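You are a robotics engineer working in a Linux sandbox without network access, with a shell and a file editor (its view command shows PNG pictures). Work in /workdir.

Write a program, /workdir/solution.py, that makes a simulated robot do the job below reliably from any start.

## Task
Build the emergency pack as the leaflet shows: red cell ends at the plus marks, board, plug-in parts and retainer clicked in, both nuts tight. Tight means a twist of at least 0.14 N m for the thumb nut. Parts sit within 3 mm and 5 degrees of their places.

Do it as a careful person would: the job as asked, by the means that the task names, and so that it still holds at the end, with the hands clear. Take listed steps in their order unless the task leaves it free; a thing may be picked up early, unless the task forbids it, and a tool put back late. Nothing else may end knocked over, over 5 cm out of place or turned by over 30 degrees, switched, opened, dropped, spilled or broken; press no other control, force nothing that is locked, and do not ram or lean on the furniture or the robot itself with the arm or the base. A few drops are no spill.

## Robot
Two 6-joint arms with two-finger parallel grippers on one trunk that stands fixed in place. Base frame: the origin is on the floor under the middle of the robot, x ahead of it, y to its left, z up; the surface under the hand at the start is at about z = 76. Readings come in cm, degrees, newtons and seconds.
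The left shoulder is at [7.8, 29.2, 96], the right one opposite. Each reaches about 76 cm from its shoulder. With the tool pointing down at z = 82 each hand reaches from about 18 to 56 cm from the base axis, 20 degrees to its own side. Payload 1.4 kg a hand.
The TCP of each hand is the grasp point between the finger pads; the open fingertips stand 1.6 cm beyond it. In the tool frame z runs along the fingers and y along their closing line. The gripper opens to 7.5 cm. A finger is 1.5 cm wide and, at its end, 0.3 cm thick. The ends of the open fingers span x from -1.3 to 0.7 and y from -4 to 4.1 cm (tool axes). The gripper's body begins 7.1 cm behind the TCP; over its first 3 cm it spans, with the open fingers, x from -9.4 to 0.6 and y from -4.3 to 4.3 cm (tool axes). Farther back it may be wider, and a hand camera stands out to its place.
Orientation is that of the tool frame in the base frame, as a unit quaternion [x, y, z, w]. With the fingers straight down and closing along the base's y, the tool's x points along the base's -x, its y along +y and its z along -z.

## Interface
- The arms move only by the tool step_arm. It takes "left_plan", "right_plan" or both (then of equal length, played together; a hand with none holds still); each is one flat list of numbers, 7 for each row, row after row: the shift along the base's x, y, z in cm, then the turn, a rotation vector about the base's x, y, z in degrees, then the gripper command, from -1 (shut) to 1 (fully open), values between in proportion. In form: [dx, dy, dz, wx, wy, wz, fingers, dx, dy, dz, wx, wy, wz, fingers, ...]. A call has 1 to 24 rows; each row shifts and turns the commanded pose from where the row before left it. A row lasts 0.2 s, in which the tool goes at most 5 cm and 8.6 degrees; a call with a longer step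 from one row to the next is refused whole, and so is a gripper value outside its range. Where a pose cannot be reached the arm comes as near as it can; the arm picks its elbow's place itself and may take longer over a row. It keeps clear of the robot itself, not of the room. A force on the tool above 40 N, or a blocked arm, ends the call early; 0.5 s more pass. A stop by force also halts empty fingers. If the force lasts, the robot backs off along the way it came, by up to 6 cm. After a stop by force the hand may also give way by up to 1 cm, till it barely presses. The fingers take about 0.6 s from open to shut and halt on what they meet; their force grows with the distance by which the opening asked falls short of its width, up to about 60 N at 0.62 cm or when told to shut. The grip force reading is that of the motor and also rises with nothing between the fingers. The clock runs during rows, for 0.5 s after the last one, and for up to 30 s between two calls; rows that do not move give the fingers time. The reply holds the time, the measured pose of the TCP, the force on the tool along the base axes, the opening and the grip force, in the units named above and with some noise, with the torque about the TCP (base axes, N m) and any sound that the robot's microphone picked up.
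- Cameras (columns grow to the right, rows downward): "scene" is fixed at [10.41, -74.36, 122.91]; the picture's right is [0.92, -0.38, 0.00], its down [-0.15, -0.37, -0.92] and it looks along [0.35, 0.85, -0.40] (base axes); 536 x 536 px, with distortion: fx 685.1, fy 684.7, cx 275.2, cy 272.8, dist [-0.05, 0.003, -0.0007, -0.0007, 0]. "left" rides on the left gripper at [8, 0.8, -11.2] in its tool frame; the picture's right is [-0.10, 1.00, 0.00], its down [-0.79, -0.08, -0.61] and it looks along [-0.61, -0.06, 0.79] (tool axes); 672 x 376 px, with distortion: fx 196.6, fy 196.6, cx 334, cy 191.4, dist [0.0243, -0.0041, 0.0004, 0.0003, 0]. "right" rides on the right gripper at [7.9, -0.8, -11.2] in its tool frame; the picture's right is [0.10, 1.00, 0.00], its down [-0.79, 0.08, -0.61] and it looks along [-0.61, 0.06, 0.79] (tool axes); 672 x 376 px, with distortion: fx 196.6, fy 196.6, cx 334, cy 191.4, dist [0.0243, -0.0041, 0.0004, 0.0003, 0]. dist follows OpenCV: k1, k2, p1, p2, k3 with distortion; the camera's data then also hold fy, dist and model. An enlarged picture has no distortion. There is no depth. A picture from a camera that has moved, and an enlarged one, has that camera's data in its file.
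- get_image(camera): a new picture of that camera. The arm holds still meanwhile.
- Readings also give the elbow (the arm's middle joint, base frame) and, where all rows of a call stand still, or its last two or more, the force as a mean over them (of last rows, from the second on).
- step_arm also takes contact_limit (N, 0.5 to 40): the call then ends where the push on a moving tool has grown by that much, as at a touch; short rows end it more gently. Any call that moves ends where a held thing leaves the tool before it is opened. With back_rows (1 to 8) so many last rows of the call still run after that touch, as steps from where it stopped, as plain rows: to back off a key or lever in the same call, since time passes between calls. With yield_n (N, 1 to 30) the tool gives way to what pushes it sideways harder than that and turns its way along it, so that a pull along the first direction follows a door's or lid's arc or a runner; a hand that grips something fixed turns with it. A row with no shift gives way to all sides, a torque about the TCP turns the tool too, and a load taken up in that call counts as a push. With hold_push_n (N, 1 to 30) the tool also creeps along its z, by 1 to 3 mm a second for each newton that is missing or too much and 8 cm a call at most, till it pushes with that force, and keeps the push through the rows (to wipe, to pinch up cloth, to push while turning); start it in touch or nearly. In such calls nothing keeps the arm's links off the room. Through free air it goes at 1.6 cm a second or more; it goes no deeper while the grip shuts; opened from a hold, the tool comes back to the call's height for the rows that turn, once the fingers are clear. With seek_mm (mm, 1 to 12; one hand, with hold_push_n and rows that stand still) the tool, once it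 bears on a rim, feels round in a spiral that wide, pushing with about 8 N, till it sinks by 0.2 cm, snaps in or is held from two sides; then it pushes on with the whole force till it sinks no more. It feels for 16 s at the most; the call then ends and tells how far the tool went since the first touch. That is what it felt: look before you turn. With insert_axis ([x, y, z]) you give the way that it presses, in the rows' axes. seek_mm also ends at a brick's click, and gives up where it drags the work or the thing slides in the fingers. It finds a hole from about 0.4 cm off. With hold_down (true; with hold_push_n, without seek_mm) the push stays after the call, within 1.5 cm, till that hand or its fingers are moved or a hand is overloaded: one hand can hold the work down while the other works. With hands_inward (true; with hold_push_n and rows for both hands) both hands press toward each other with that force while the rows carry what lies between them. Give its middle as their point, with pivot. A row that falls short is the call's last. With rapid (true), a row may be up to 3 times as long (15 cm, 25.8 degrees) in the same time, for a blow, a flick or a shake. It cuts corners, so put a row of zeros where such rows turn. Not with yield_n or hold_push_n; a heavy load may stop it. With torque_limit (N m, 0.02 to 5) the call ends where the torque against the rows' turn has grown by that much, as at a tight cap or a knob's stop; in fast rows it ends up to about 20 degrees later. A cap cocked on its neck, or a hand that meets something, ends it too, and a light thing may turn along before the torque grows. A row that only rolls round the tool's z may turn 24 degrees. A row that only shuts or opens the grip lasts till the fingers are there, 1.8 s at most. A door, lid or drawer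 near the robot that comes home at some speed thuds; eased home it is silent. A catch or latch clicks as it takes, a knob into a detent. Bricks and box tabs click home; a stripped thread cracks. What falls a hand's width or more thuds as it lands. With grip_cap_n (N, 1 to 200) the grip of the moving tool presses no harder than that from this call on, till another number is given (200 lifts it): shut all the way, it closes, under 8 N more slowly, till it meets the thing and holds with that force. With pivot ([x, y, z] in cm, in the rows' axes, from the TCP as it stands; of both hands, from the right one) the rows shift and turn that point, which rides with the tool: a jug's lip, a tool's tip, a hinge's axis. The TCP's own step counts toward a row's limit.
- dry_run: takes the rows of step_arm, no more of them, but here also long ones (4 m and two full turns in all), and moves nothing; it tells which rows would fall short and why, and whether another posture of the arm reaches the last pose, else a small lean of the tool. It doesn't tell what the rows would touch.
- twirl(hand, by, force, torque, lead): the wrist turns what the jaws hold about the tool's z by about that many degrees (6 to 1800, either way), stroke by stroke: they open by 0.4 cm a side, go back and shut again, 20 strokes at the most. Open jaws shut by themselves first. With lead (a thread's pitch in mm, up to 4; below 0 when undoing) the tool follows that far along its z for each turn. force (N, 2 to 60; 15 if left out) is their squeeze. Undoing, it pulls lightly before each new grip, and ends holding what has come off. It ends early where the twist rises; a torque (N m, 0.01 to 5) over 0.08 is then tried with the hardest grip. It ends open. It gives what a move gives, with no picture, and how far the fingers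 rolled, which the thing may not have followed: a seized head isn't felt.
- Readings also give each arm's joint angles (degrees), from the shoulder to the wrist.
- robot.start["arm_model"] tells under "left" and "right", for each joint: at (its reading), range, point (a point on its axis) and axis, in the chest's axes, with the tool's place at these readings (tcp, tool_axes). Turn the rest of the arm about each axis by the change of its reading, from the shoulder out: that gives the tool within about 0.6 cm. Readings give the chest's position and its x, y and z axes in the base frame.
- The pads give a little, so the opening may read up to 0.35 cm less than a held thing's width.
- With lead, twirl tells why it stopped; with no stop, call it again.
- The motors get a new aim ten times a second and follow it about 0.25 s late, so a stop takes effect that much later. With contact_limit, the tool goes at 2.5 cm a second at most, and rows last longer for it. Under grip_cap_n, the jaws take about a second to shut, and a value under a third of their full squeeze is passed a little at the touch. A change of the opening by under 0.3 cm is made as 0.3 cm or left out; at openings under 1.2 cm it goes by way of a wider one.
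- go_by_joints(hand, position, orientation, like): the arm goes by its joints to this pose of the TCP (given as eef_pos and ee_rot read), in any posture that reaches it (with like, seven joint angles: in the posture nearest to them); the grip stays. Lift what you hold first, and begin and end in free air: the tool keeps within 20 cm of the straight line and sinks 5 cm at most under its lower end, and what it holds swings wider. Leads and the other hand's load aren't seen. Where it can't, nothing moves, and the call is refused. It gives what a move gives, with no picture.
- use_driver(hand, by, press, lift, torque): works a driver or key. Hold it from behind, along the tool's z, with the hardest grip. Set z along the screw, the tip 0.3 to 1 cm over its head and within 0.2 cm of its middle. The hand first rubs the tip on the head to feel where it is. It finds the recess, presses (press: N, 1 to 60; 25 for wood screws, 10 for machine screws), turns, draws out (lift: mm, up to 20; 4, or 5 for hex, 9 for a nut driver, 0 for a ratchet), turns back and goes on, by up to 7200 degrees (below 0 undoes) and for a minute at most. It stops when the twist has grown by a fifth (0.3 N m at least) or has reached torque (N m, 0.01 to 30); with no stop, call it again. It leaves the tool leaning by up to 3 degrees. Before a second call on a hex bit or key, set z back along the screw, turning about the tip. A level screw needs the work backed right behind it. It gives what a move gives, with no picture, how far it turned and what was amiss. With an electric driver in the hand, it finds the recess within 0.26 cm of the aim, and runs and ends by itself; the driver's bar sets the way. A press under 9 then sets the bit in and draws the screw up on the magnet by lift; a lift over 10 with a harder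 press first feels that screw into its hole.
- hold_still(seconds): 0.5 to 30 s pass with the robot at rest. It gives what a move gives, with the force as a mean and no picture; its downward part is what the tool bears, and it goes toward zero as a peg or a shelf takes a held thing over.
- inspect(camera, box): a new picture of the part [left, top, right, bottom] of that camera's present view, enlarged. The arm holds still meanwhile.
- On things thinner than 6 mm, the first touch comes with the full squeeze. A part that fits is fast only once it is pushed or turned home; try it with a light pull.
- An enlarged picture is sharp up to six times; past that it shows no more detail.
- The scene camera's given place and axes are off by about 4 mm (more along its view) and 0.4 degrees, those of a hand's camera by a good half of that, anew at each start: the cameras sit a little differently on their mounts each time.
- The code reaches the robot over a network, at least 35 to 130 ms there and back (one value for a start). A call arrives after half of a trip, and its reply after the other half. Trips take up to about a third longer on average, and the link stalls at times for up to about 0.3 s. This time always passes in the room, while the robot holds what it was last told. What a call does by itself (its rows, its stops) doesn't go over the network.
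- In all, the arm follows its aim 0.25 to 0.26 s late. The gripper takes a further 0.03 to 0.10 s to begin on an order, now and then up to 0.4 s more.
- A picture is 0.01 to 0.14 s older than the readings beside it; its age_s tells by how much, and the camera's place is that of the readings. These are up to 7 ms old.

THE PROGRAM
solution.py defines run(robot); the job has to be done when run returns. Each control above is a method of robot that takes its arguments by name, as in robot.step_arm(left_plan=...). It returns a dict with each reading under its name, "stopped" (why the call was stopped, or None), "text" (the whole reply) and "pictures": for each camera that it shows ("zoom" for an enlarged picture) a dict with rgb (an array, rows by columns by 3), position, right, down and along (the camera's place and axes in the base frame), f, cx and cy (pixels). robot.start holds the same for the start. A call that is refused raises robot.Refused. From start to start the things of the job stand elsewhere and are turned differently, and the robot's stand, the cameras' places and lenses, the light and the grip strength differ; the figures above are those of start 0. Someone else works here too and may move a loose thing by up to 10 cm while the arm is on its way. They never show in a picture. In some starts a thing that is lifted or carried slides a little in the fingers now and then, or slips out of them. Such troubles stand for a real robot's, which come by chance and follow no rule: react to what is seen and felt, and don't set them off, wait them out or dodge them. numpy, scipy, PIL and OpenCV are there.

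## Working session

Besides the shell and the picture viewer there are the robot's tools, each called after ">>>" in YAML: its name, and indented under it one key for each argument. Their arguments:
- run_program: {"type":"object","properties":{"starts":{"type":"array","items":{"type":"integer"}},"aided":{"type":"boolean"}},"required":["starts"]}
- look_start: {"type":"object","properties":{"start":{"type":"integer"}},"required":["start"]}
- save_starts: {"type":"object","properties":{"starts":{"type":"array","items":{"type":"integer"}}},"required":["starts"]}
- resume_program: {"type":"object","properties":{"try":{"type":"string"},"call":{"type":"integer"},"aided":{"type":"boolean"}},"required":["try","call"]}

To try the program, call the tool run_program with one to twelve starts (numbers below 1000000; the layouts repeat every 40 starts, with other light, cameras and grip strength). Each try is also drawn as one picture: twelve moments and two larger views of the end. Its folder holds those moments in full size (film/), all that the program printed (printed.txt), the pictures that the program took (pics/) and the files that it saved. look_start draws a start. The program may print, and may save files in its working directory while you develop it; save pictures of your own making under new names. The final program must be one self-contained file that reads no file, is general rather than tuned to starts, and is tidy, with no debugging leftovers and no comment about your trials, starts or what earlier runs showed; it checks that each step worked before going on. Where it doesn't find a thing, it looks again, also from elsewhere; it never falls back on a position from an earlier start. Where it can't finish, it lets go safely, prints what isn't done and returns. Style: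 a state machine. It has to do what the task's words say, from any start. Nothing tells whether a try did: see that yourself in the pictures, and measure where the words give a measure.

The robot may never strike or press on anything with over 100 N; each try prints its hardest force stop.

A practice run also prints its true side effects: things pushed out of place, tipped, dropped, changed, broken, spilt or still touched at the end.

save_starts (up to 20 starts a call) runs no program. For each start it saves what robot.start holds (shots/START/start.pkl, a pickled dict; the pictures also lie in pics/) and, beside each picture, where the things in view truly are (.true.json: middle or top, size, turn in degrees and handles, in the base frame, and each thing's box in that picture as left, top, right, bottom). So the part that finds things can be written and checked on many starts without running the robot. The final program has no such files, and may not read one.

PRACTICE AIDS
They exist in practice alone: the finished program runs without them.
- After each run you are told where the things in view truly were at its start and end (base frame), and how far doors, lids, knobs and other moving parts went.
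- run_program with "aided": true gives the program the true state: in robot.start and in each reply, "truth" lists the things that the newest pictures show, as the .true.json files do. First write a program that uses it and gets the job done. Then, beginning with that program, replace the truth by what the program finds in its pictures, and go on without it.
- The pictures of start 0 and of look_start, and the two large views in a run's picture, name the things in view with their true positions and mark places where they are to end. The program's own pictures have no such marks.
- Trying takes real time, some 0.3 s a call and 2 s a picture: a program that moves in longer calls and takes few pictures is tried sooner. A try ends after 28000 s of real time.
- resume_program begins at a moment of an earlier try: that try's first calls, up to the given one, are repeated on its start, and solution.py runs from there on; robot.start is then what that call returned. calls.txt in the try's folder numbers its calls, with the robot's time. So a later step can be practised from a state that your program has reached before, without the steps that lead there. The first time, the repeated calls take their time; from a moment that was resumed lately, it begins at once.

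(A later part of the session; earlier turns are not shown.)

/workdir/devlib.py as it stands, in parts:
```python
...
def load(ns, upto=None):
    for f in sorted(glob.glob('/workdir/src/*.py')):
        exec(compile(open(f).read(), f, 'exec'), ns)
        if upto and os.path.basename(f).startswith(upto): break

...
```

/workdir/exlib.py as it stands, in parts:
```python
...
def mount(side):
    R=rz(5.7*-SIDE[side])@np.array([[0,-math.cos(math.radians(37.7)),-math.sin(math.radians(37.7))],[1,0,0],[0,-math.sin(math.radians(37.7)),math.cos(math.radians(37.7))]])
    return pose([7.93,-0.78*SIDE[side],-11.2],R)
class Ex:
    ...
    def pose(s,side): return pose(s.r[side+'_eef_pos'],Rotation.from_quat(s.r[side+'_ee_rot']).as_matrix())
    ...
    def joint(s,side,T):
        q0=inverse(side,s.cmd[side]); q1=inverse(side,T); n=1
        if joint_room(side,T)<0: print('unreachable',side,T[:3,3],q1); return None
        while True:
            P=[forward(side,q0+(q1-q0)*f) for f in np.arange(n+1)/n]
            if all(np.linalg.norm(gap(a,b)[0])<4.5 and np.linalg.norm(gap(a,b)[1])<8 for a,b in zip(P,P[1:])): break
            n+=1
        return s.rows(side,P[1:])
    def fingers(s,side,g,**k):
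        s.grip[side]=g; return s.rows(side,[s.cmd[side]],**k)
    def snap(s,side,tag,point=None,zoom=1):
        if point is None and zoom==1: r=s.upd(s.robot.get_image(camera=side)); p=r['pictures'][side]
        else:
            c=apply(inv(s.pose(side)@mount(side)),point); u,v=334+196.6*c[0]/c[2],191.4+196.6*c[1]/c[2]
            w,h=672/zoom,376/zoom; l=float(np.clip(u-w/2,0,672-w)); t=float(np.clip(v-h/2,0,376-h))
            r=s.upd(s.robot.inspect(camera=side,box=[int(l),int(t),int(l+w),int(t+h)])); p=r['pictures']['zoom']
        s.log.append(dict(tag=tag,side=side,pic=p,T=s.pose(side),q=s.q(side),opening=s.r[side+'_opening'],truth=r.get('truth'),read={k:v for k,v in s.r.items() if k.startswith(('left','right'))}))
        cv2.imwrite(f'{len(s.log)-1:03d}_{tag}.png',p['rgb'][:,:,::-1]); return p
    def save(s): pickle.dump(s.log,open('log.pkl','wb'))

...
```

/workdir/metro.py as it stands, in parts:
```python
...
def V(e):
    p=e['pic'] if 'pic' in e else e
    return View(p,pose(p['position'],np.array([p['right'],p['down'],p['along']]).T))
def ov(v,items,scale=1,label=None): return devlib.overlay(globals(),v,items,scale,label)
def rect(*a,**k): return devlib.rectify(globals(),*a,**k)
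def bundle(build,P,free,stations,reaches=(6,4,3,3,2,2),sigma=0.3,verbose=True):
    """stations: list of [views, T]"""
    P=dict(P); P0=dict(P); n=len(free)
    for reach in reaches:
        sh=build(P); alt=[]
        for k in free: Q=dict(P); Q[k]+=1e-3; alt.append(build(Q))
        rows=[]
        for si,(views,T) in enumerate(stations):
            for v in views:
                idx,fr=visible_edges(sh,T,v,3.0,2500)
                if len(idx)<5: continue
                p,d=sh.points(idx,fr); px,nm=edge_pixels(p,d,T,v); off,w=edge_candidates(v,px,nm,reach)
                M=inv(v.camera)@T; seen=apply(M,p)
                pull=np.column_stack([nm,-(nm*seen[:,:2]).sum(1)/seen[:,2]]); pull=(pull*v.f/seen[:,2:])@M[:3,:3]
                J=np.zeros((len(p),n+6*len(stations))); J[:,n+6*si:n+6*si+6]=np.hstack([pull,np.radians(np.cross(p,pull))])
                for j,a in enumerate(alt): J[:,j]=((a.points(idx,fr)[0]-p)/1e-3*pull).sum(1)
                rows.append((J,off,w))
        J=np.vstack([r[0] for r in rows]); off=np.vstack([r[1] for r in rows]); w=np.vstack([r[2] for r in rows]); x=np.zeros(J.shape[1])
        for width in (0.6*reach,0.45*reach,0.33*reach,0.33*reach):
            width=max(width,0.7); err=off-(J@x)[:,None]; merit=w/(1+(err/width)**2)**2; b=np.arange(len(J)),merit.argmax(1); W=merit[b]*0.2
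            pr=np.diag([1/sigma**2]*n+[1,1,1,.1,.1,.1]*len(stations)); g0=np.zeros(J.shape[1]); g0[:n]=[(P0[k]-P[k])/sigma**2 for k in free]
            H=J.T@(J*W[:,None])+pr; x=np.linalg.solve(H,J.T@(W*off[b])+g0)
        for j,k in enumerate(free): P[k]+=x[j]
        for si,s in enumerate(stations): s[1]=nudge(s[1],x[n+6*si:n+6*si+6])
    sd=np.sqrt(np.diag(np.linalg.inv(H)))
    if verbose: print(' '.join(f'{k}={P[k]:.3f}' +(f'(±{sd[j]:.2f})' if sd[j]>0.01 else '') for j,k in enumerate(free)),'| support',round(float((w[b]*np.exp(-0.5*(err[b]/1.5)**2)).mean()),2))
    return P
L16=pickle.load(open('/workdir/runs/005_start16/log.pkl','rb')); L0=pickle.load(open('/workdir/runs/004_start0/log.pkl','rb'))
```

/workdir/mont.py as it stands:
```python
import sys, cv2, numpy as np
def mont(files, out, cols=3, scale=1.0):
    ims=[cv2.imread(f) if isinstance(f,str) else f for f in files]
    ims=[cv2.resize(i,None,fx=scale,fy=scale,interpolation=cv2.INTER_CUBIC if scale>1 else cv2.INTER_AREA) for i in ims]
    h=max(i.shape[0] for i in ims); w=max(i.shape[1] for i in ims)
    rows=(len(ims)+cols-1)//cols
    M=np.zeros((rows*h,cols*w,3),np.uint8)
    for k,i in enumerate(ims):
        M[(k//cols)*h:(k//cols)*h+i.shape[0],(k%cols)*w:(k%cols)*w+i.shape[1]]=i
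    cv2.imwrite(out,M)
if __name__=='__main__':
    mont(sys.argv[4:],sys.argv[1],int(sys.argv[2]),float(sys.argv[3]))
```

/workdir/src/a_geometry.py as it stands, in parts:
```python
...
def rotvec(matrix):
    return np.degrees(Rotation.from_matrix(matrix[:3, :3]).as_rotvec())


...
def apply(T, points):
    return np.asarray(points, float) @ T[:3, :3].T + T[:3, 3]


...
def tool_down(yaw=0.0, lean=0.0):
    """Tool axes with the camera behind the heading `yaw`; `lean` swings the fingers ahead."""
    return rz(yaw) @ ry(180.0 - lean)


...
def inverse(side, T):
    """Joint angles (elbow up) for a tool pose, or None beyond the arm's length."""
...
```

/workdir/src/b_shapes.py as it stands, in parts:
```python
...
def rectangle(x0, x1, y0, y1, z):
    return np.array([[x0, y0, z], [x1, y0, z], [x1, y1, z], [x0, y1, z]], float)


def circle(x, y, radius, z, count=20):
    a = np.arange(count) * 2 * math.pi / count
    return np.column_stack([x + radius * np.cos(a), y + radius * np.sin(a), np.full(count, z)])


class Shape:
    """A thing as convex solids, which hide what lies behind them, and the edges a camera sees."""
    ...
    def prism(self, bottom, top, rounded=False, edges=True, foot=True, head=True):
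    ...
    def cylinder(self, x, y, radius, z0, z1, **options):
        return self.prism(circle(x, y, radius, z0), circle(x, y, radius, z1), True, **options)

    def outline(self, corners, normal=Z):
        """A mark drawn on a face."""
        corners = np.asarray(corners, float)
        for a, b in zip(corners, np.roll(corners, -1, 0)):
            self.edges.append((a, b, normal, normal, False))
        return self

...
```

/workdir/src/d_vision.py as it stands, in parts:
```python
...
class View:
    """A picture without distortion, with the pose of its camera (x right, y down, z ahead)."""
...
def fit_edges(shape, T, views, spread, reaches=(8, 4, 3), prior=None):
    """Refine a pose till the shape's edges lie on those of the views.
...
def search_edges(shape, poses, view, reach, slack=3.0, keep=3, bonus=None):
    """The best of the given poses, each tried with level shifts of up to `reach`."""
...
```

View /workdir/tmp/a.png

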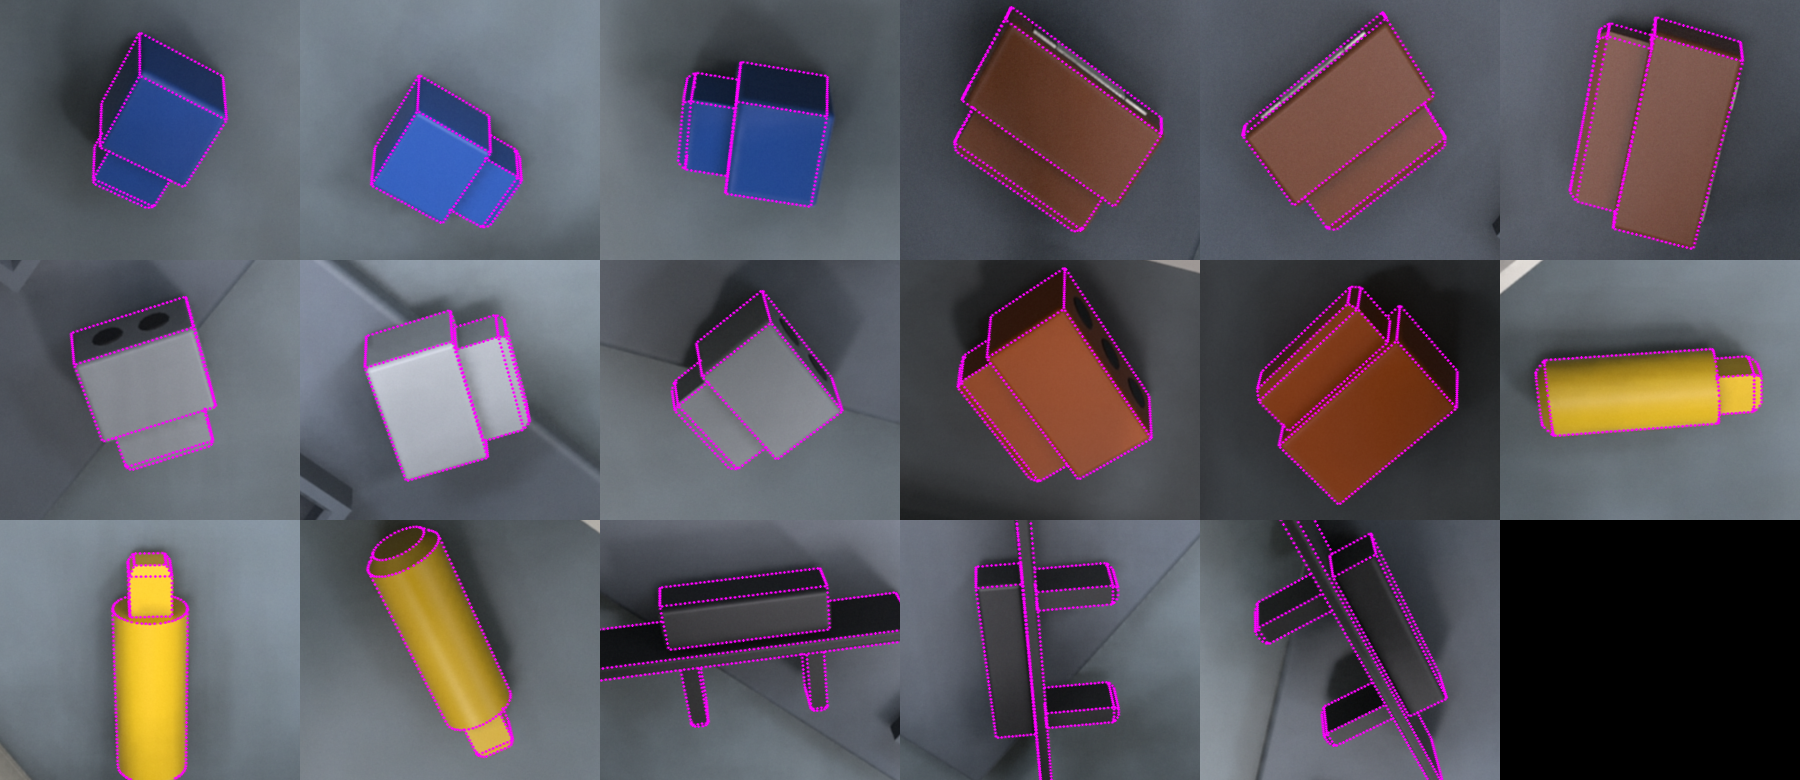

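```bash
cd /workdir; cat > solution.py <<'EOF'
import sys; sys.path.insert(0,'/workdir')
from exlib import *
def run(robot):
    e=Ex(robot); t0=time.time()
    e.joint('right',pose([30,-45,92],tool_down(0,-5))); e.joint('left',pose([30,45,92],tool_down(0,-5)))
    for side in SIDE:
        for g in (1,0.3,-0.3,-0.7,-1):
            e.fingers(side,g); robot.hold_still(seconds=0.5); e.snap(side,f'own{side}{g}',apply(e.pose(side),[0,0,-0.5]),3.5); print(side,g,e.r[side+'_opening'],e.r[side+'_grip_force'])
    e.fingers('right',1); e.fingers('left',1)
    # left hand level, closing line upright, seen from above by the right camera
    A=pose([36,2,90],rz(-60)@ry(90)@rz(90)); print(inverse('left',A))
    e.joint('left',pose([36,12,95],rz(-60)@ry(120)@rz(45))); e.joint('left',A)
    e.joint('right',pose([38,-12,97],tool_down(60,-5)))
    for g in (1,-1):
        e.fingers('left',g); robot.hold_still(seconds=0.5); e.snap('right',f'side{g}',apply(A,[-2,0,-3]),3)
    A=pose([36,2,90],rz(-60)@ry(90)); e.joint('left',A)
    for g in (-1,-0.3,1):
        e.fingers('left',g); robot.hold_still(seconds=0.5); e.snap('right',f'top{g}',apply(A,[0,0,-3]),3)
    e.save(); print(t0,time.time())
EOF
```

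```text
(no output)
```

>>> run_program:
  starts: [0,3,11,16]

```text
start 0: the program ran to its end; ended at 47 s after 51 calls; force stops 0; side effects: none; picture: runs/006_start0/film.png
truly, at the start (base frame, cm): pack case middle [39.2, 5.8, 78.5], turned -90.0 degrees; battery cell middle [28.8, -13.8, 77.0], turned -136.0 degrees; battery cell middle [32.8, -20.2, 77.3], turned 76.0 degrees; battery cell middle [47.4, -28.1, 76.7], turned -54.0 degrees; pack cover middle [23.3, 9.3, 77.3], turned 94.0 degrees; control board middle [51.4, -9.4, 77.0], turned 81.0 degrees; fuse carrier middle [46.2, 42.2, 77.1], turned -42.0 degrees; current selector middle [24.9, 32.3, 76.6], turned 60.0 degrees; test button middle [51.8, 4.7, 76.5], turned -12.0 degrees; lamp terminal middle [30.6, 19.8, 76.5], turned -35.0 degrees; mains terminal middle [29.5, 31.7, 76.5], turned -156.0 degrees; cell retainer middle [38.3, 32.8, 77.5], turned 163.0 degrees; thumb nut middle [31.4, -0.1, 76.6], turned -91.0 degrees; thumb nut middle [22.3, -11.1, 76.6], turned -122.0 degrees; cell rest middle [29.9, -22.1, 76.8], turned -81.0 degrees; kitting block middle [43.8, 35.4, 76.6], turned -117.0 degrees
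truly, at the end (base frame, cm): pack case middle [39.2, 5.8, 78.5], turned -90.0 degrees; battery cell middle [28.8, -13.8, 77.0], turned -136.0 degrees; battery cell middle [32.8, -20.2, 77.3], turned 76.0 degrees; battery cell middle [47.4, -28.1, 76.7], turned -54.0 degrees; pack cover middle [23.3, 9.3, 77.3], turned 94.0 degrees; control board middle [51.4, -9.4, 77.0], turned 81.0 degrees; fuse carrier middle [46.2, 42.2, 77.1], turned -42.0 degrees; current selector middle [24.9, 32.3, 76.6], turned 60.0 degrees; test button middle [51.8, 4.7, 76.5], turned -12.0 degrees; lamp terminal middle [30.6, 19.8, 76.5], turned -35.0 degrees; mains terminal middle [29.5, 31.7, 76.5], turned -156.0 degrees; cell retainer middle [38.3, 32.8, 77.5], turned 163.0 degrees; thumb nut middle [31.4, -0.1, 76.6], turned -91.0 degrees; thumb nut middle [22.3, -11.1, 76.6], turned -122.0 degrees; cell rest middle [29.9, -22.1, 76.8], turned -81.0 degrees; kitting block middle [43.8, 35.4, 76.6], turned -117.0 degrees
left 1 7.49 0.1
left 0.3 4.9 0.1
left -0.3 2.59 0.2
left -0.7 1.08 0.0
left -1 0.0 46.1
right 1 7.49 0.0
right 0.3 4.9 0.0
right -0.3 2.59 0.0
right -0.7 1.08 0.1
right -1 0.0 46.2
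[  41.61   44.24  158.53 -112.77   71.61  -90.  ]
unreachable left [36.  2. 90.] [  41.61   44.24  158.53 -112.77   71.61  -90.  ]
unreachable left [36.  2. 90.] [ 32.12  27.74 157.05 -94.79  62.12   0.  ]
1798270523.9078777 1798270588.286338

start 3: the program ran to its end; ended at 44 s after 51 calls; force stops 0; side effects: none; picture: runs/006_start3/film.png
truly, at the start (base frame, cm): pack case middle [37.7, 6.0, 78.5], turned -85.0 degrees; battery cell middle [37.3, -12.7, 76.7], turned -128.0 degrees; battery cell middle [44.8, -25.3, 76.7], turned -46.0 degrees; battery cell middle [21.9, -30.6, 76.7], turned 97.0 degrees; pack cover middle [23.7, 0.6, 77.3], turned 101.0 degrees; control board middle [50.0, -9.7, 77.0], turned -120.0 degrees; fuse carrier middle [27.0, 27.2, 76.5], turned 157.0 degrees; current selector middle [40.6, 41.8, 77.2], turned 76.0 degrees; test button middle [54.5, 23.2, 76.5], turned -94.0 degrees; lamp terminal middle [44.9, 7.8, 76.5], turned -157.0 degrees; mains terminal middle [50.3, 8.9, 76.5], turned 10.0 degrees; cell retainer middle [39.5, 27.6, 77.5], turned -116.0 degrees; thumb nut middle [21.7, -21.3, 76.6], turned -28.0 degrees; thumb nut middle [28.5, -30.4, 76.6], turned -113.0 degrees; cell rest middle [36.0, -25.0, 76.8], turned -90.0 degrees; kitting block middle [43.7, 33.8, 76.6], turned -90.0 degrees
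truly, at the end (base frame, cm): pack case middle [37.7, 6.0, 78.5], turned -85.0 degrees; battery cell middle [37.3, -12.7, 76.7], turned -128.0 degrees; battery cell middle [44.8, -25.3, 76.7], turned -46.0 degrees; battery cell middle [21.9, -30.6, 76.7], turned 97.0 degrees; pack cover middle [23.7, 0.6, 77.3], turned 101.0 degrees; control board middle [50.0, -9.7, 77.0], turned -120.0 degrees; fuse carrier middle [27.0, 27.2, 76.5], turned 157.0 degrees; current selector middle [40.6, 41.8, 77.2], turned 76.0 degrees; test button middle [54.5, 23.2, 76.5], turned -94.0 degrees; lamp terminal middle [44.9, 7.8, 76.5], turned -157.0 degrees; mains terminal middle [50.3, 8.9, 76.5], turned 10.0 degrees; cell retainer middle [39.5, 27.6, 77.5], turned -116.0 degrees; thumb nut middle [21.7, -21.3, 76.6], turned -28.0 degrees; thumb nut middle [28.5, -30.4, 76.6], turned -113.0 degrees; cell rest middle [36.0, -25.0, 76.8], turned -90.0 degrees; kitting block middle [43.7, 33.8, 76.6], turned -90.0 degrees
left 1 7.5 0.0
left 0.3 4.9 0.1
left -0.3 2.59 0.1
left -0.7 1.1 0.1
left -1 0.0 39.2
right 1 7.5 0.0
right 0.3 4.9 0.0
right -0.3 2.59 0.0
right -0.7 1.1 0.1
right -1 0.0 39.1
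[  41.61   44.24  158.53 -112.77   71.61  -90.  ]
unreachable left [36.  2. 90.] [  41.61   44.24  158.53 -112.77   71.61  -90.  ]
unreachable left [36.  2. 90.] [ 32.12  27.74 157.05 -94.79  62.12   0.  ]
1798270522.567091 1798270580.9262888

start 11: the program ran to its end; ended at 44 s after 51 calls; force stops 0; side effects: none; picture: runs/006_start11/film.png
truly, at the start (base frame, cm): pack case middle [37.0, 6.6, 78.5], turned -78.0 degrees; battery cell middle [51.1, -3.9, 76.7], turned 60.0 degrees; battery cell middle [51.6, -17.5, 76.7], turned -90.0 degrees; battery cell middle [33.2, -28.7, 77.0], turned 163.0 degrees; pack cover middle [21.3, 10.2, 77.3], turned -93.0 degrees; control board middle [55.5, -26.2, 77.0], turned -38.0 degrees; fuse carrier middle [23.1, 28.3, 76.5], turned 108.0 degrees; current selector middle [27.7, 46.7, 76.6], turned 171.0 degrees; test button middle [46.2, 14.2, 76.5], turned -75.0 degrees; lamp terminal middle [54.3, 4.8, 76.5], turned -102.0 degrees; mains terminal middle [22.9, 43.8, 76.5], turned -146.0 degrees; cell retainer middle [51.5, 20.9, 76.9], turned 178.0 degrees; thumb nut middle [23.7, -10.0, 76.6], turned 143.0 degrees; thumb nut middle [28.6, -24.2, 76.6], turned 111.0 degrees; cell rest middle [36.0, -20.0, 76.8], turned -90.0 degrees; kitting block middle [40.0, 36.0, 76.6], turned -90.0 degrees
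truly, at the end (base frame, cm): pack case middle [37.0, 6.6, 78.5], turned -78.0 degrees; battery cell middle [51.1, -3.9, 76.7], turned 60.0 degrees; battery cell middle [51.6, -17.5, 76.7], turned -90.0 degrees; battery cell middle [33.2, -28.7, 77.0], turned 163.0 degrees; pack cover middle [21.3, 10.2, 77.3], turned -93.0 degrees; control board middle [55.5, -26.2, 77.0], turned -38.0 degrees; fuse carrier middle [23.1, 28.3, 76.5], turned 108.0 degrees; current selector middle [27.7, 46.7, 76.6], turned 171.0 degrees; test button middle [46.2, 14.2, 76.5], turned -75.0 degrees; lamp terminal middle [54.3, 4.8, 76.5], turned -102.0 degrees; mains terminal middle [22.9, 43.8, 76.5], turned -146.0 degrees; cell retainer middle [51.5, 20.9, 76.9], turned 178.0 degrees; thumb nut middle [23.7, -10.0, 76.6], turned 143.0 degrees; thumb nut middle [28.6, -24.2, 76.6], turned 111.0 degrees; cell rest middle [36.0, -20.0, 76.8], turned -90.0 degrees; kitting block middle [40.0, 36.0, 76.6], turned -90.0 degrees
left 1 7.51 0.0
left 0.3 4.89 0.0
left -0.3 2.59 0.0
left -0.7 1.11 0.1
left -1 0.0 41.0
right 1 7.51 0.1
right 0.3 4.89 0.1
right -0.3 2.59 0.1
right -0.7 1.11 0.1
right -1 0.0 40.8
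[  41.61   44.24  158.53 -112.77   71.61  -90.  ]
unreachable left [36.  2. 90.] [  41.61   44.24  158.53 -112.77   71.61  -90.  ]
unreachable left [36.  2. 90.] [ 32.12  27.74 157.05 -94.79  62.12   0.  ]
1798270522.2131073 1798270580.1396694

start 16: the program ran to its end; ended at 47 s after 51 calls; force stops 0; side effects: none; picture: runs/006_start16/film.png
truly, at the start (base frame, cm): pack case middle [35.0, -3.0, 78.5], turned -90.0 degrees; battery cell middle [29.0, -22.5, 76.7], turned 169.0 degrees; battery cell middle [30.4, -34.5, 77.5], turned -101.0 degrees; battery cell middle [26.5, -42.0, 77.1], turned 152.0 degrees; pack cover middle [22.7, -2.1, 77.3], turned -90.0 degrees; control board middle [43.0, -30.8, 77.0], turned -68.0 degrees; fuse carrier middle [19.4, 22.4, 76.5], turned 157.0 degrees; current selector middle [42.9, 4.2, 76.6], turned -47.0 degrees; test button middle [40.7, 9.8, 76.5], turned -124.0 degrees; lamp terminal middle [40.4, 31.6, 77.1], turned -8.0 degrees; mains terminal middle [28.7, -4.9, 76.5], turned -43.0 degrees; cell retainer middle [34.9, 17.6, 77.5], turned -120.0 degrees; thumb nut middle [34.3, -23.2, 76.6], turned 98.0 degrees; cell rest middle [30.4, -34.5, 76.8], turned -101.0 degrees; kitting block middle [34.8, 26.7, 76.6], turned -74.0 degrees; leaflet middle [63.0, -4.0, 89.3], turned -100.0 degrees
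truly, at the end (base frame, cm): pack case middle [35.0, -3.0, 78.5], turned -90.0 degrees; battery cell middle [29.0, -22.5, 76.7], turned 169.0 degrees; battery cell middle [30.4, -34.5, 77.5], turned -101.0 degrees; battery cell middle [26.5, -42.0, 77.1], turned 152.0 degrees; pack cover middle [22.7, -2.1, 77.3], turned -90.0 degrees; control board middle [43.0, -30.8, 77.0], turned -68.0 degrees; fuse carrier middle [19.4, 22.4, 76.5], turned 157.0 degrees; current selector middle [42.9, 4.2, 76.6], turned -47.0 degrees; test button middle [40.7, 9.8, 76.5], turned -124.0 degrees; lamp terminal middle [40.4, 31.6, 77.1], turned -8.0 degrees; mains terminal middle [28.7, -4.9, 76.5], turned -43.0 degrees; cell retainer middle [34.9, 17.6, 77.5], turned -120.0 degrees; thumb nut middle [34.3, -23.2, 76.6], turned 98.0 degrees; kitting block middle [34.8, 26.7, 76.6], turned -74.0 degrees; leaflet middle [63.0, -4.0, 89.3], turned -100.0 degrees; cell rest middle [30.4, -34.5, 76.8], turned -101.0 degrees
left 1 7.5 0.0
left 0.3 4.9 0.0
left -0.3 2.6 0.0
left -0.7 1.11 0.0
left -1 0.0 43.6
right 1 7.5 0.1
right 0.3 4.9 0.0
right -0.3 2.6 0.1
right -0.7 1.11 0.1
right -1 0.0 43.8
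[  41.61   44.24  158.53 -112.77   71.61  -90.  ]
unreachable left [36.  2. 90.] [  41.61   44.24  158.53 -112.77   71.61  -90.  ]
unreachable left [36.  2. 90.] [ 32.12  27.74 157.05 -94.79  62.12   0.  ]
1798270522.3283532 1798270584.5063066
```

```bash
cd /workdir; ls -d runs/*; d=$(ls -d runs/* | tail -1); python3 mont.py tmp/a.png 3 0.9 $d/000_* $d/002_* $d/004_* $d/010_* $d/011_* $d/012_* $d/013_* $d/014_* $d/009_*
```

```text
runs/001_start0
runs/003_start0
runs/004_start0
runs/005_start16
runs/006_start0
runs/006_start11
runs/006_start16
runs/006_start3
```

View /workdir/tmp/a.png

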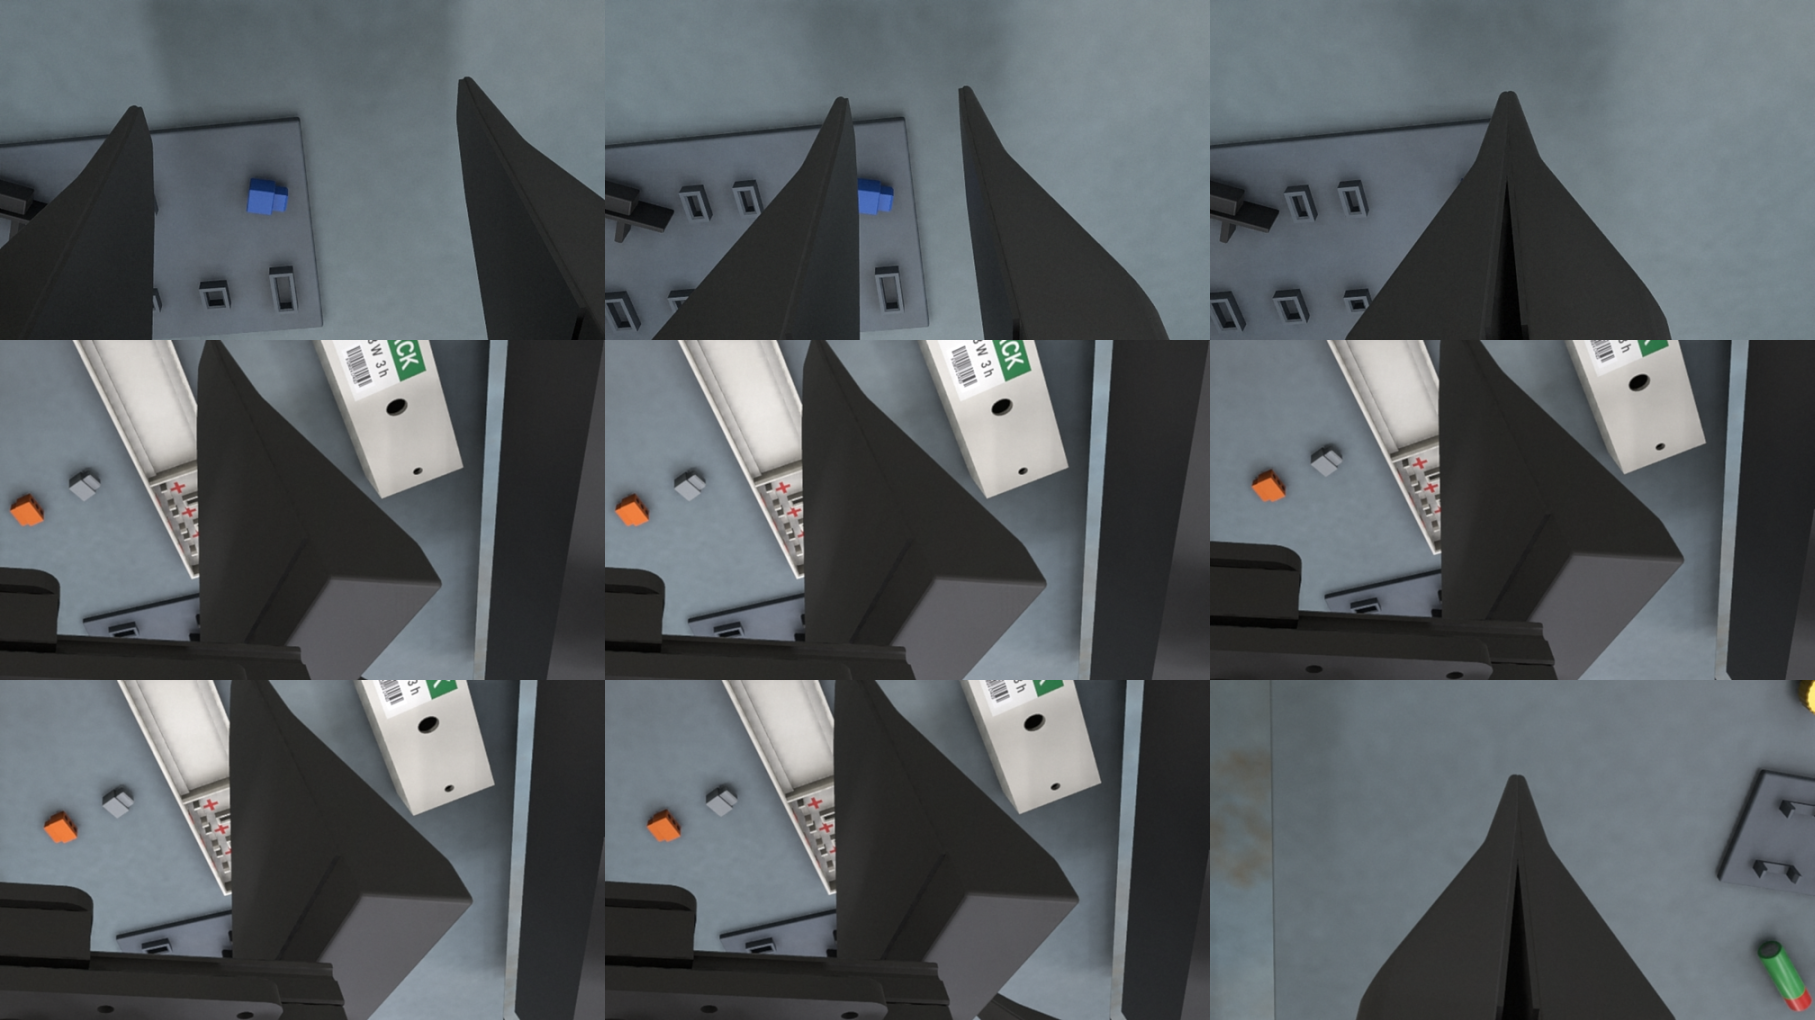

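```bash
cd /workdir; cat > tmp/t8.py <<'EOF'
from metro import *
from exlib import mount
Ls={s:pickle.load(open(f'runs/006_start{s}/log.pkl','rb')) for s in (0,3,11,16)}
def fing(P,opening):
    s=Shape()
    for k in (-1,1):
        secs=[rectangle(P[f'b{i}'],P[f'f{i}'],*sorted((k*(opening/2+P[f'i{i}']),k*(opening/2+P[f'o{i}']))),P[f'z{i}']) for i in range(4)]
        for i in range(3): s.prism(secs[i],secs[i+1],foot=(i==0),head=False)
    return s
P={}
for i,r in enumerate([(1.6,.7,-.3,0,.15),(0.9,.7,-1.1,0.02,.36),(-.8,.7,-2.9,.05,.7),(-4.5,.6,-6.5,.3,2.3)]):
    for k,v in zip('zfbio',r): P[f'{k}{i}']=v
# plane-rectify: front plane x=0.7 from own camera; side plane y=0 from the other camera
ims=[]
for s in (0,3):
    e=Ls[s][4]; v=View(e['pic'],mount('left')); ims.append(rect(v,pose([0.7,0,0],np.array([Y,Z,X]).T),0,(-3,3),(-5,2.5),75))
e=Ls[3][0]; v=View(e['pic'],mount('left')); ims.append(rect(v,pose([0,3.75,0],np.array([X,Z,-Y]).T),0,(-5,1.5),(-5,2.5),75))
e=L0[27]; v=V(e); TL=pose(e['read']['left_eef_pos'],Rotation.from_quat(e['read']['left_ee_rot']).as_matrix())
ims.append(rect(v,TL@pose([0,0,0],np.array([X,Z,-Y]).T),0,(-9,3),(-8,4),46))
mont(ims,'tmp/a.png',4)
EOF
./py tmp/t8.py
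```

```text
(no output)
```

View /workdir/tmp/a.png

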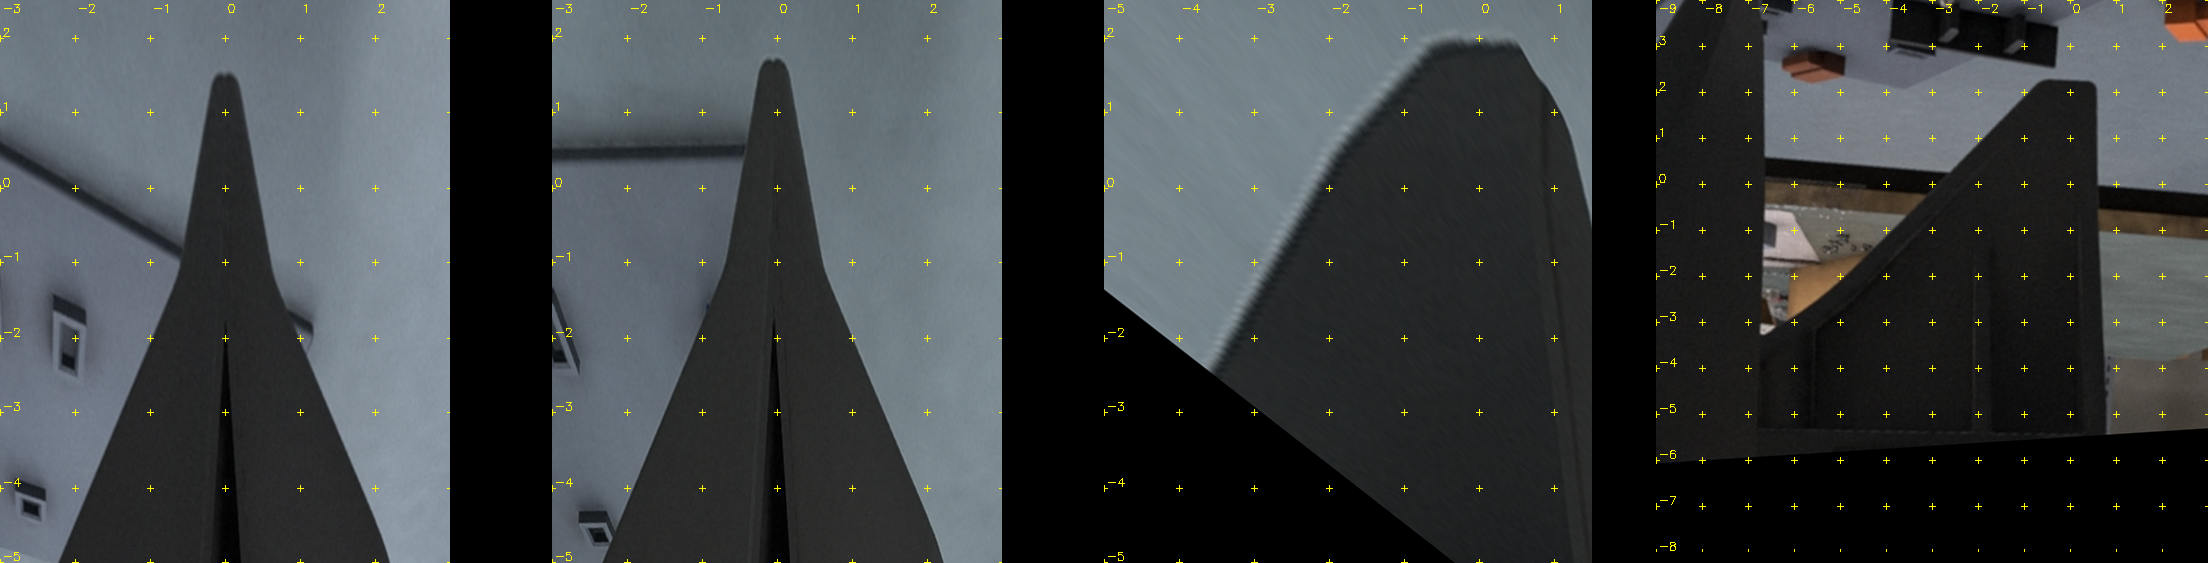

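```bash
cd /workdir; python3 - <<'EOF'
s=open('metro.py').read()
s=s.replace('''        sh=build(P); alt=[]
        for k in free: Q=dict(P); Q[k]+=1e-3; alt.append(build(Q))
''','''        cache={}
        def shapes(v):
            key=getattr(v,'key',None)
            if key not in cache:
                b=build if key is None else (lambda Q:build(Q,key))
                cache[key]=b(P),[b(dict(P,**{k:P[k]+1e-3})) for k in free]
            return cache[key]
''').replace('''                idx,fr=visible''','''                sh,alt=shapes(v)
                idx,fr=visible''').replace("sigma=0.3,verbose=True","sigma=0.3,verbose=True,pp=(1,1,1,.1,.1,.1),home=None").replace("+[1,1,1,.1,.1,.1]*len","+list(pp)*len").replace("            H=J.T@(J*W","""            if home is not None:
                for si,s in enumerate(stations): o=inv(home)@s[1]; g0[n+6*si:n+6*si+6]=-np.array(pp)*np.append(o[:3,3],rotvec(o))
            H=J.T@(J*W""")
open('metro.py','w').write(s)
EOF
cat > tmp/t8.py <<'EOF'
from metro import *
from exlib import mount
Ls={s:pickle.load(open(f'runs/006_start{s}/log.pkl','rb')) for s in (0,3,11,16)}
def fing(P,opening):
    s=Shape()
    for k in (-1,1):
        secs=[rectangle(P[f'b{i}'],P[f'f{i}'],*sorted((k*(opening/2+P[f'i{i}']),k*(opening/2+P[f'o{i}']))),P[f'z{i}']) for i in range(4)]
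        for i in range(3):
            n=len(s.edges); s.prism(secs[i],secs[i+1],foot=(i==0),head=False)
            s.edges[n:]=[e[:4]+(True,) for e in s.edges[n:]]
    return s
P={}
for i,r in enumerate([(1.6,.65,-.6,0,.17),(0.3,.65,-1.9,0.0,.42),(-1.1,.65,-3.3,.0,.65),(-4.5,.65,-6.5,.2,2.0)]):
    for k,v in zip('zfbio',r): P[f'{k}{i}']=v
S=[]
for s in Ls:
    for j,side in enumerate(SIDE):
        vs=[]
        for e in Ls[s][5*j:5*j+5]:
            v=View(e['pic'],mount(side)); v.key=round(e['opening'],1); vs.append(v)
        S.append([vs,np.eye(4)])
pp=(25,25,25,16,16,16)
bundle(fing,P,[],S,(14,8,5),pp=pp,home=np.eye(4))
free=[k for k in P if k not in('z0','z1','z3','f0')]
for it in range(2): P=bundle(fing,P,free,S,(8,5,4,3),pp=pp,home=np.eye(4))
for s in S: print(s[1][:3,3],rotvec(s[1]))
print(np.mean([s[1][:3,3] for s in S],0))
mont([ov(S[i][0][j],[(fing(P,S[i][0][j].key),S[i][1])],1.3) for i,j in ((2,0),(3,2))],'tmp/a.png',2)
s0=pickle.load(open('shots/0/start.pkl','rb'))
import glob
for side in SIDE:
    Ms=[]
    for f in glob.glob('shots/*/start.pkl'):
        s=pickle.load(open(f,'rb')); p=s['pictures'][side]; M=inv(pose(s[side+'_eef_pos'],Rotation.from_quat(s[side+'_ee_rot']).as_matrix()))@V(p).camera; Ms.append(np.append(M[:3,3],rotvec(M[:3,:3]@mount(side)[:3,:3].T)))
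    print(side,np.mean(Ms,0).round(3),np.std(Ms,0))
EOF
./py tmp/t8.py
```

```text
 | support 0.58
b0=-0.450(±0.02) i0=0.004 o0=0.276 f1=0.630(±0.01) b1=-1.635(±0.03) i1=0.001 o1=0.519 z2=-1.151(±0.02) f2=0.657(±0.01) b2=-3.005(±0.02) i2=0.097 o2=0.763 f3=0.651(±0.02) b3=-5.272(±0.08) i3=0.158 o3=2.164(±0.01) | support 0.83
b0=-0.449(±0.02) i0=0.005 o0=0.277 f1=0.634(±0.01) b1=-1.623(±0.03) i1=0.001 o1=0.518 z2=-1.156(±0.02) f2=0.660(±0.01) b2=-3.011(±0.02) i2=0.097 o2=0.763 f3=0.656(±0.02) b3=-5.142(±0.08) i3=0.156 o3=2.162(±0.01) | support 0.83
[-0.17 -0.03  0.29] [ 0.1 -0.   0.3]
[-0.09  0.06 -0.1 ] [-0.14  0.01 -0.11]
[ 0.04 -0.05  0.11] [0.12 0.08 0.2 ]
[-0.11 -0.    0.2 ] [-0.04  0.12 -0.13]
[-0.09  0.12 -0.1 ] [-0.08 -0.19  0.19]
[-0.17  0.03  0.13] [-0.08 -0.11 -0.  ]
[ 0.   -0.14 -0.13] [-0.06 -0.04  0.17]
[-0.    0.16 -0.33] [-0.02 -0.05 -0.38]
[-0.07  0.02  0.01]
left [  7.96   0.77 -11.2    0.    -0.04  -0.12] [0.03 0.04 0.01 0.08 0.06 0.07]
right [  7.94  -0.77 -11.25   0.04  -0.04   0.11] [0.04 0.04 0.02 0.06 0.05 0.06]
```

View /workdir/tmp/a.png

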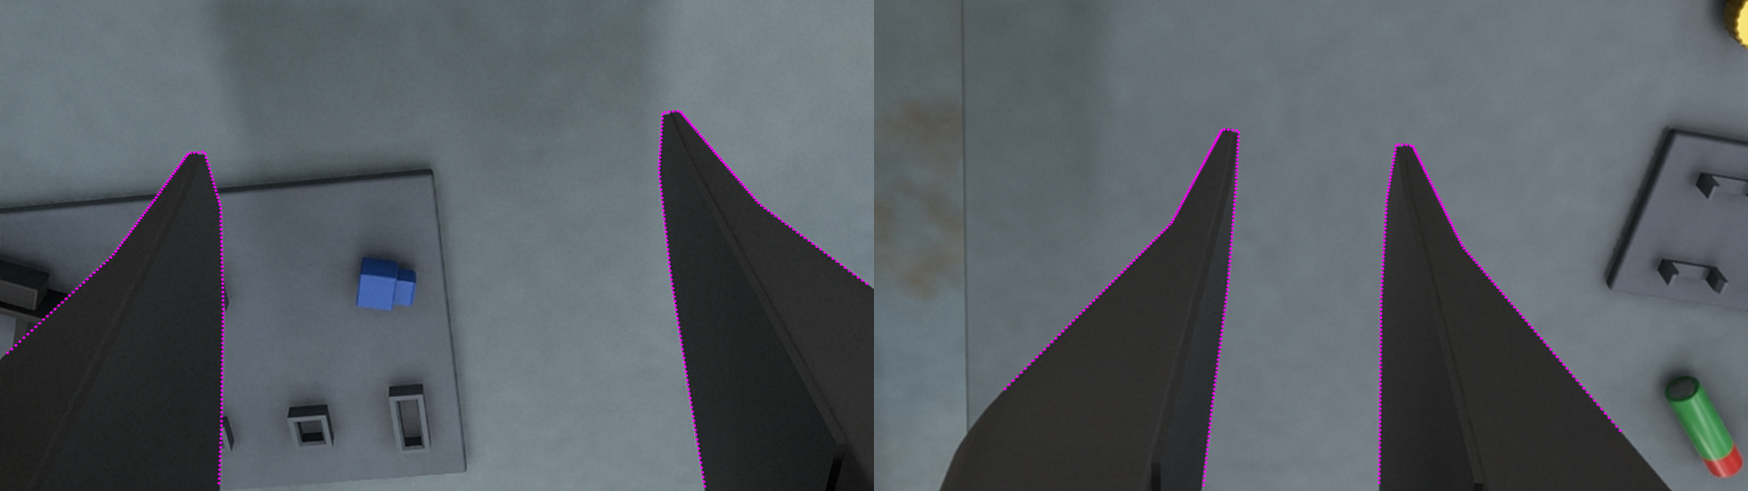

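```bash
cd /workdir; cat > tmp/t9.py <<'EOF'
from metro import *
import json
def fitall(sh,groups,T0,yaws,slack,reach=2.8):
    S=[]
    for g in groups:
        vs=[V(L16[i]) for i in g]
        fs=[]
        for _,T in search_edges(sh,[T0@pose(rotation=rz(a)) for a in yaws],vs[0],reach,slack,4):
            f=fit_edges(sh,T,vs[:1],[1,1,1,4,4,4],(12,8,6,4,3)); fs.append(fit_edges(sh,f.pose,vs,[1,1,1,4,4,4],(6,4,3)))
        f=max(fs,key=lambda f:f.support); S.append([vs,f.pose]); print(round(f.support,2),end=' ')
    return S
ims=[]
cov=Shape().box(-14,14,-2.9,2.9,0,2.6).outline(circle(-12.7,0,.3,2.6)).outline(circle(12.7,0,.3,2.6)).outline(circle(6.4,0,.65,2.6))
S=fitall(cov,[(31,32),(45,46)],pose([22.7,-2.1,76],rz(-90)),range(-5,6),3)
ims+=[rect(S[0][0][1],S[0][1],2.6,(-14.5,0),(-3.2,3.2),55),rect(S[1][0][1],S[1][1],2.6,(0,14.5),(-3.2,3.2),55)]
blk=Shape().box(-10,10,-7,7,0,.6)
S=fitall(blk,[(27,28),(29,30)],pose([34.8,26.7,76],rz(-74)),range(-5,6),6)
ims+=[rect(S[0][0][k],S[0][1],1.2,(-10.5,10.5),(-7.2,7.2),38) for k in (0,1)]
rest=Shape().box(-6.5,6.5,-3.2,3.2,0,.5)
S=fitall(rest,[(59,),(60,)],pose([30.4,-34.5,76],rz(-101)),range(-5,6),5)
ims+=[rect(S[k][0][0],S[k][1],0.7,(-7,7),(-3.5,3.5),55) for k in (0,1)]
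def bnut(P):
    g=type('P',(),P); return Shape().cylinder(0,0,1.08,0,g.h).outline(circle(0,0,g.r,g.h))
P=dict(h=1.3,r=.28); S=fitall(bnut(P),[(55,),(56,)],pose([34.3,-23.2,76]),[0],6); bundle(bnut,P,list(P),S)
def bcell(P):
    g=type('P',(),P); return Shape().cylinder(0,0,g.r,-2.5,g.b).cylinder(0,0,g.r,g.b,g.e,foot=False).cylinder(0,0,g.nr,g.e,2.5)
P=dict(r=.72,b=1.2,e=2.4,nr=.27); S=fitall(bcell(P),[(59,),(60,)],pose([30.4,-34.5,77.5],rz(-11)@ry(90)),[0],5); bundle(bcell,P,list(P),S)
a=np.vstack([np.hstack([i[:,:790] for i in ims[:2]]),np.hstack([i[:,:790] for i in ims[2:4]]),np.pad(np.hstack(ims[4:6]),((0,0),(0,40),(0,0)))]); cv2.imwrite('tmp/a.png',a)
EOF
./py tmp/t9.py
```

```text
0.88 0.77 0.68 0.68 0.77 0.73 0.62 0.67 h=1.289(±0.04) r=0.269(±0.01) | support 0.63
0.82 0.79 r=0.741 b=1.277(±0.02) e=2.481(±0.02) nr=0.257(±0.26) | support 0.82
```

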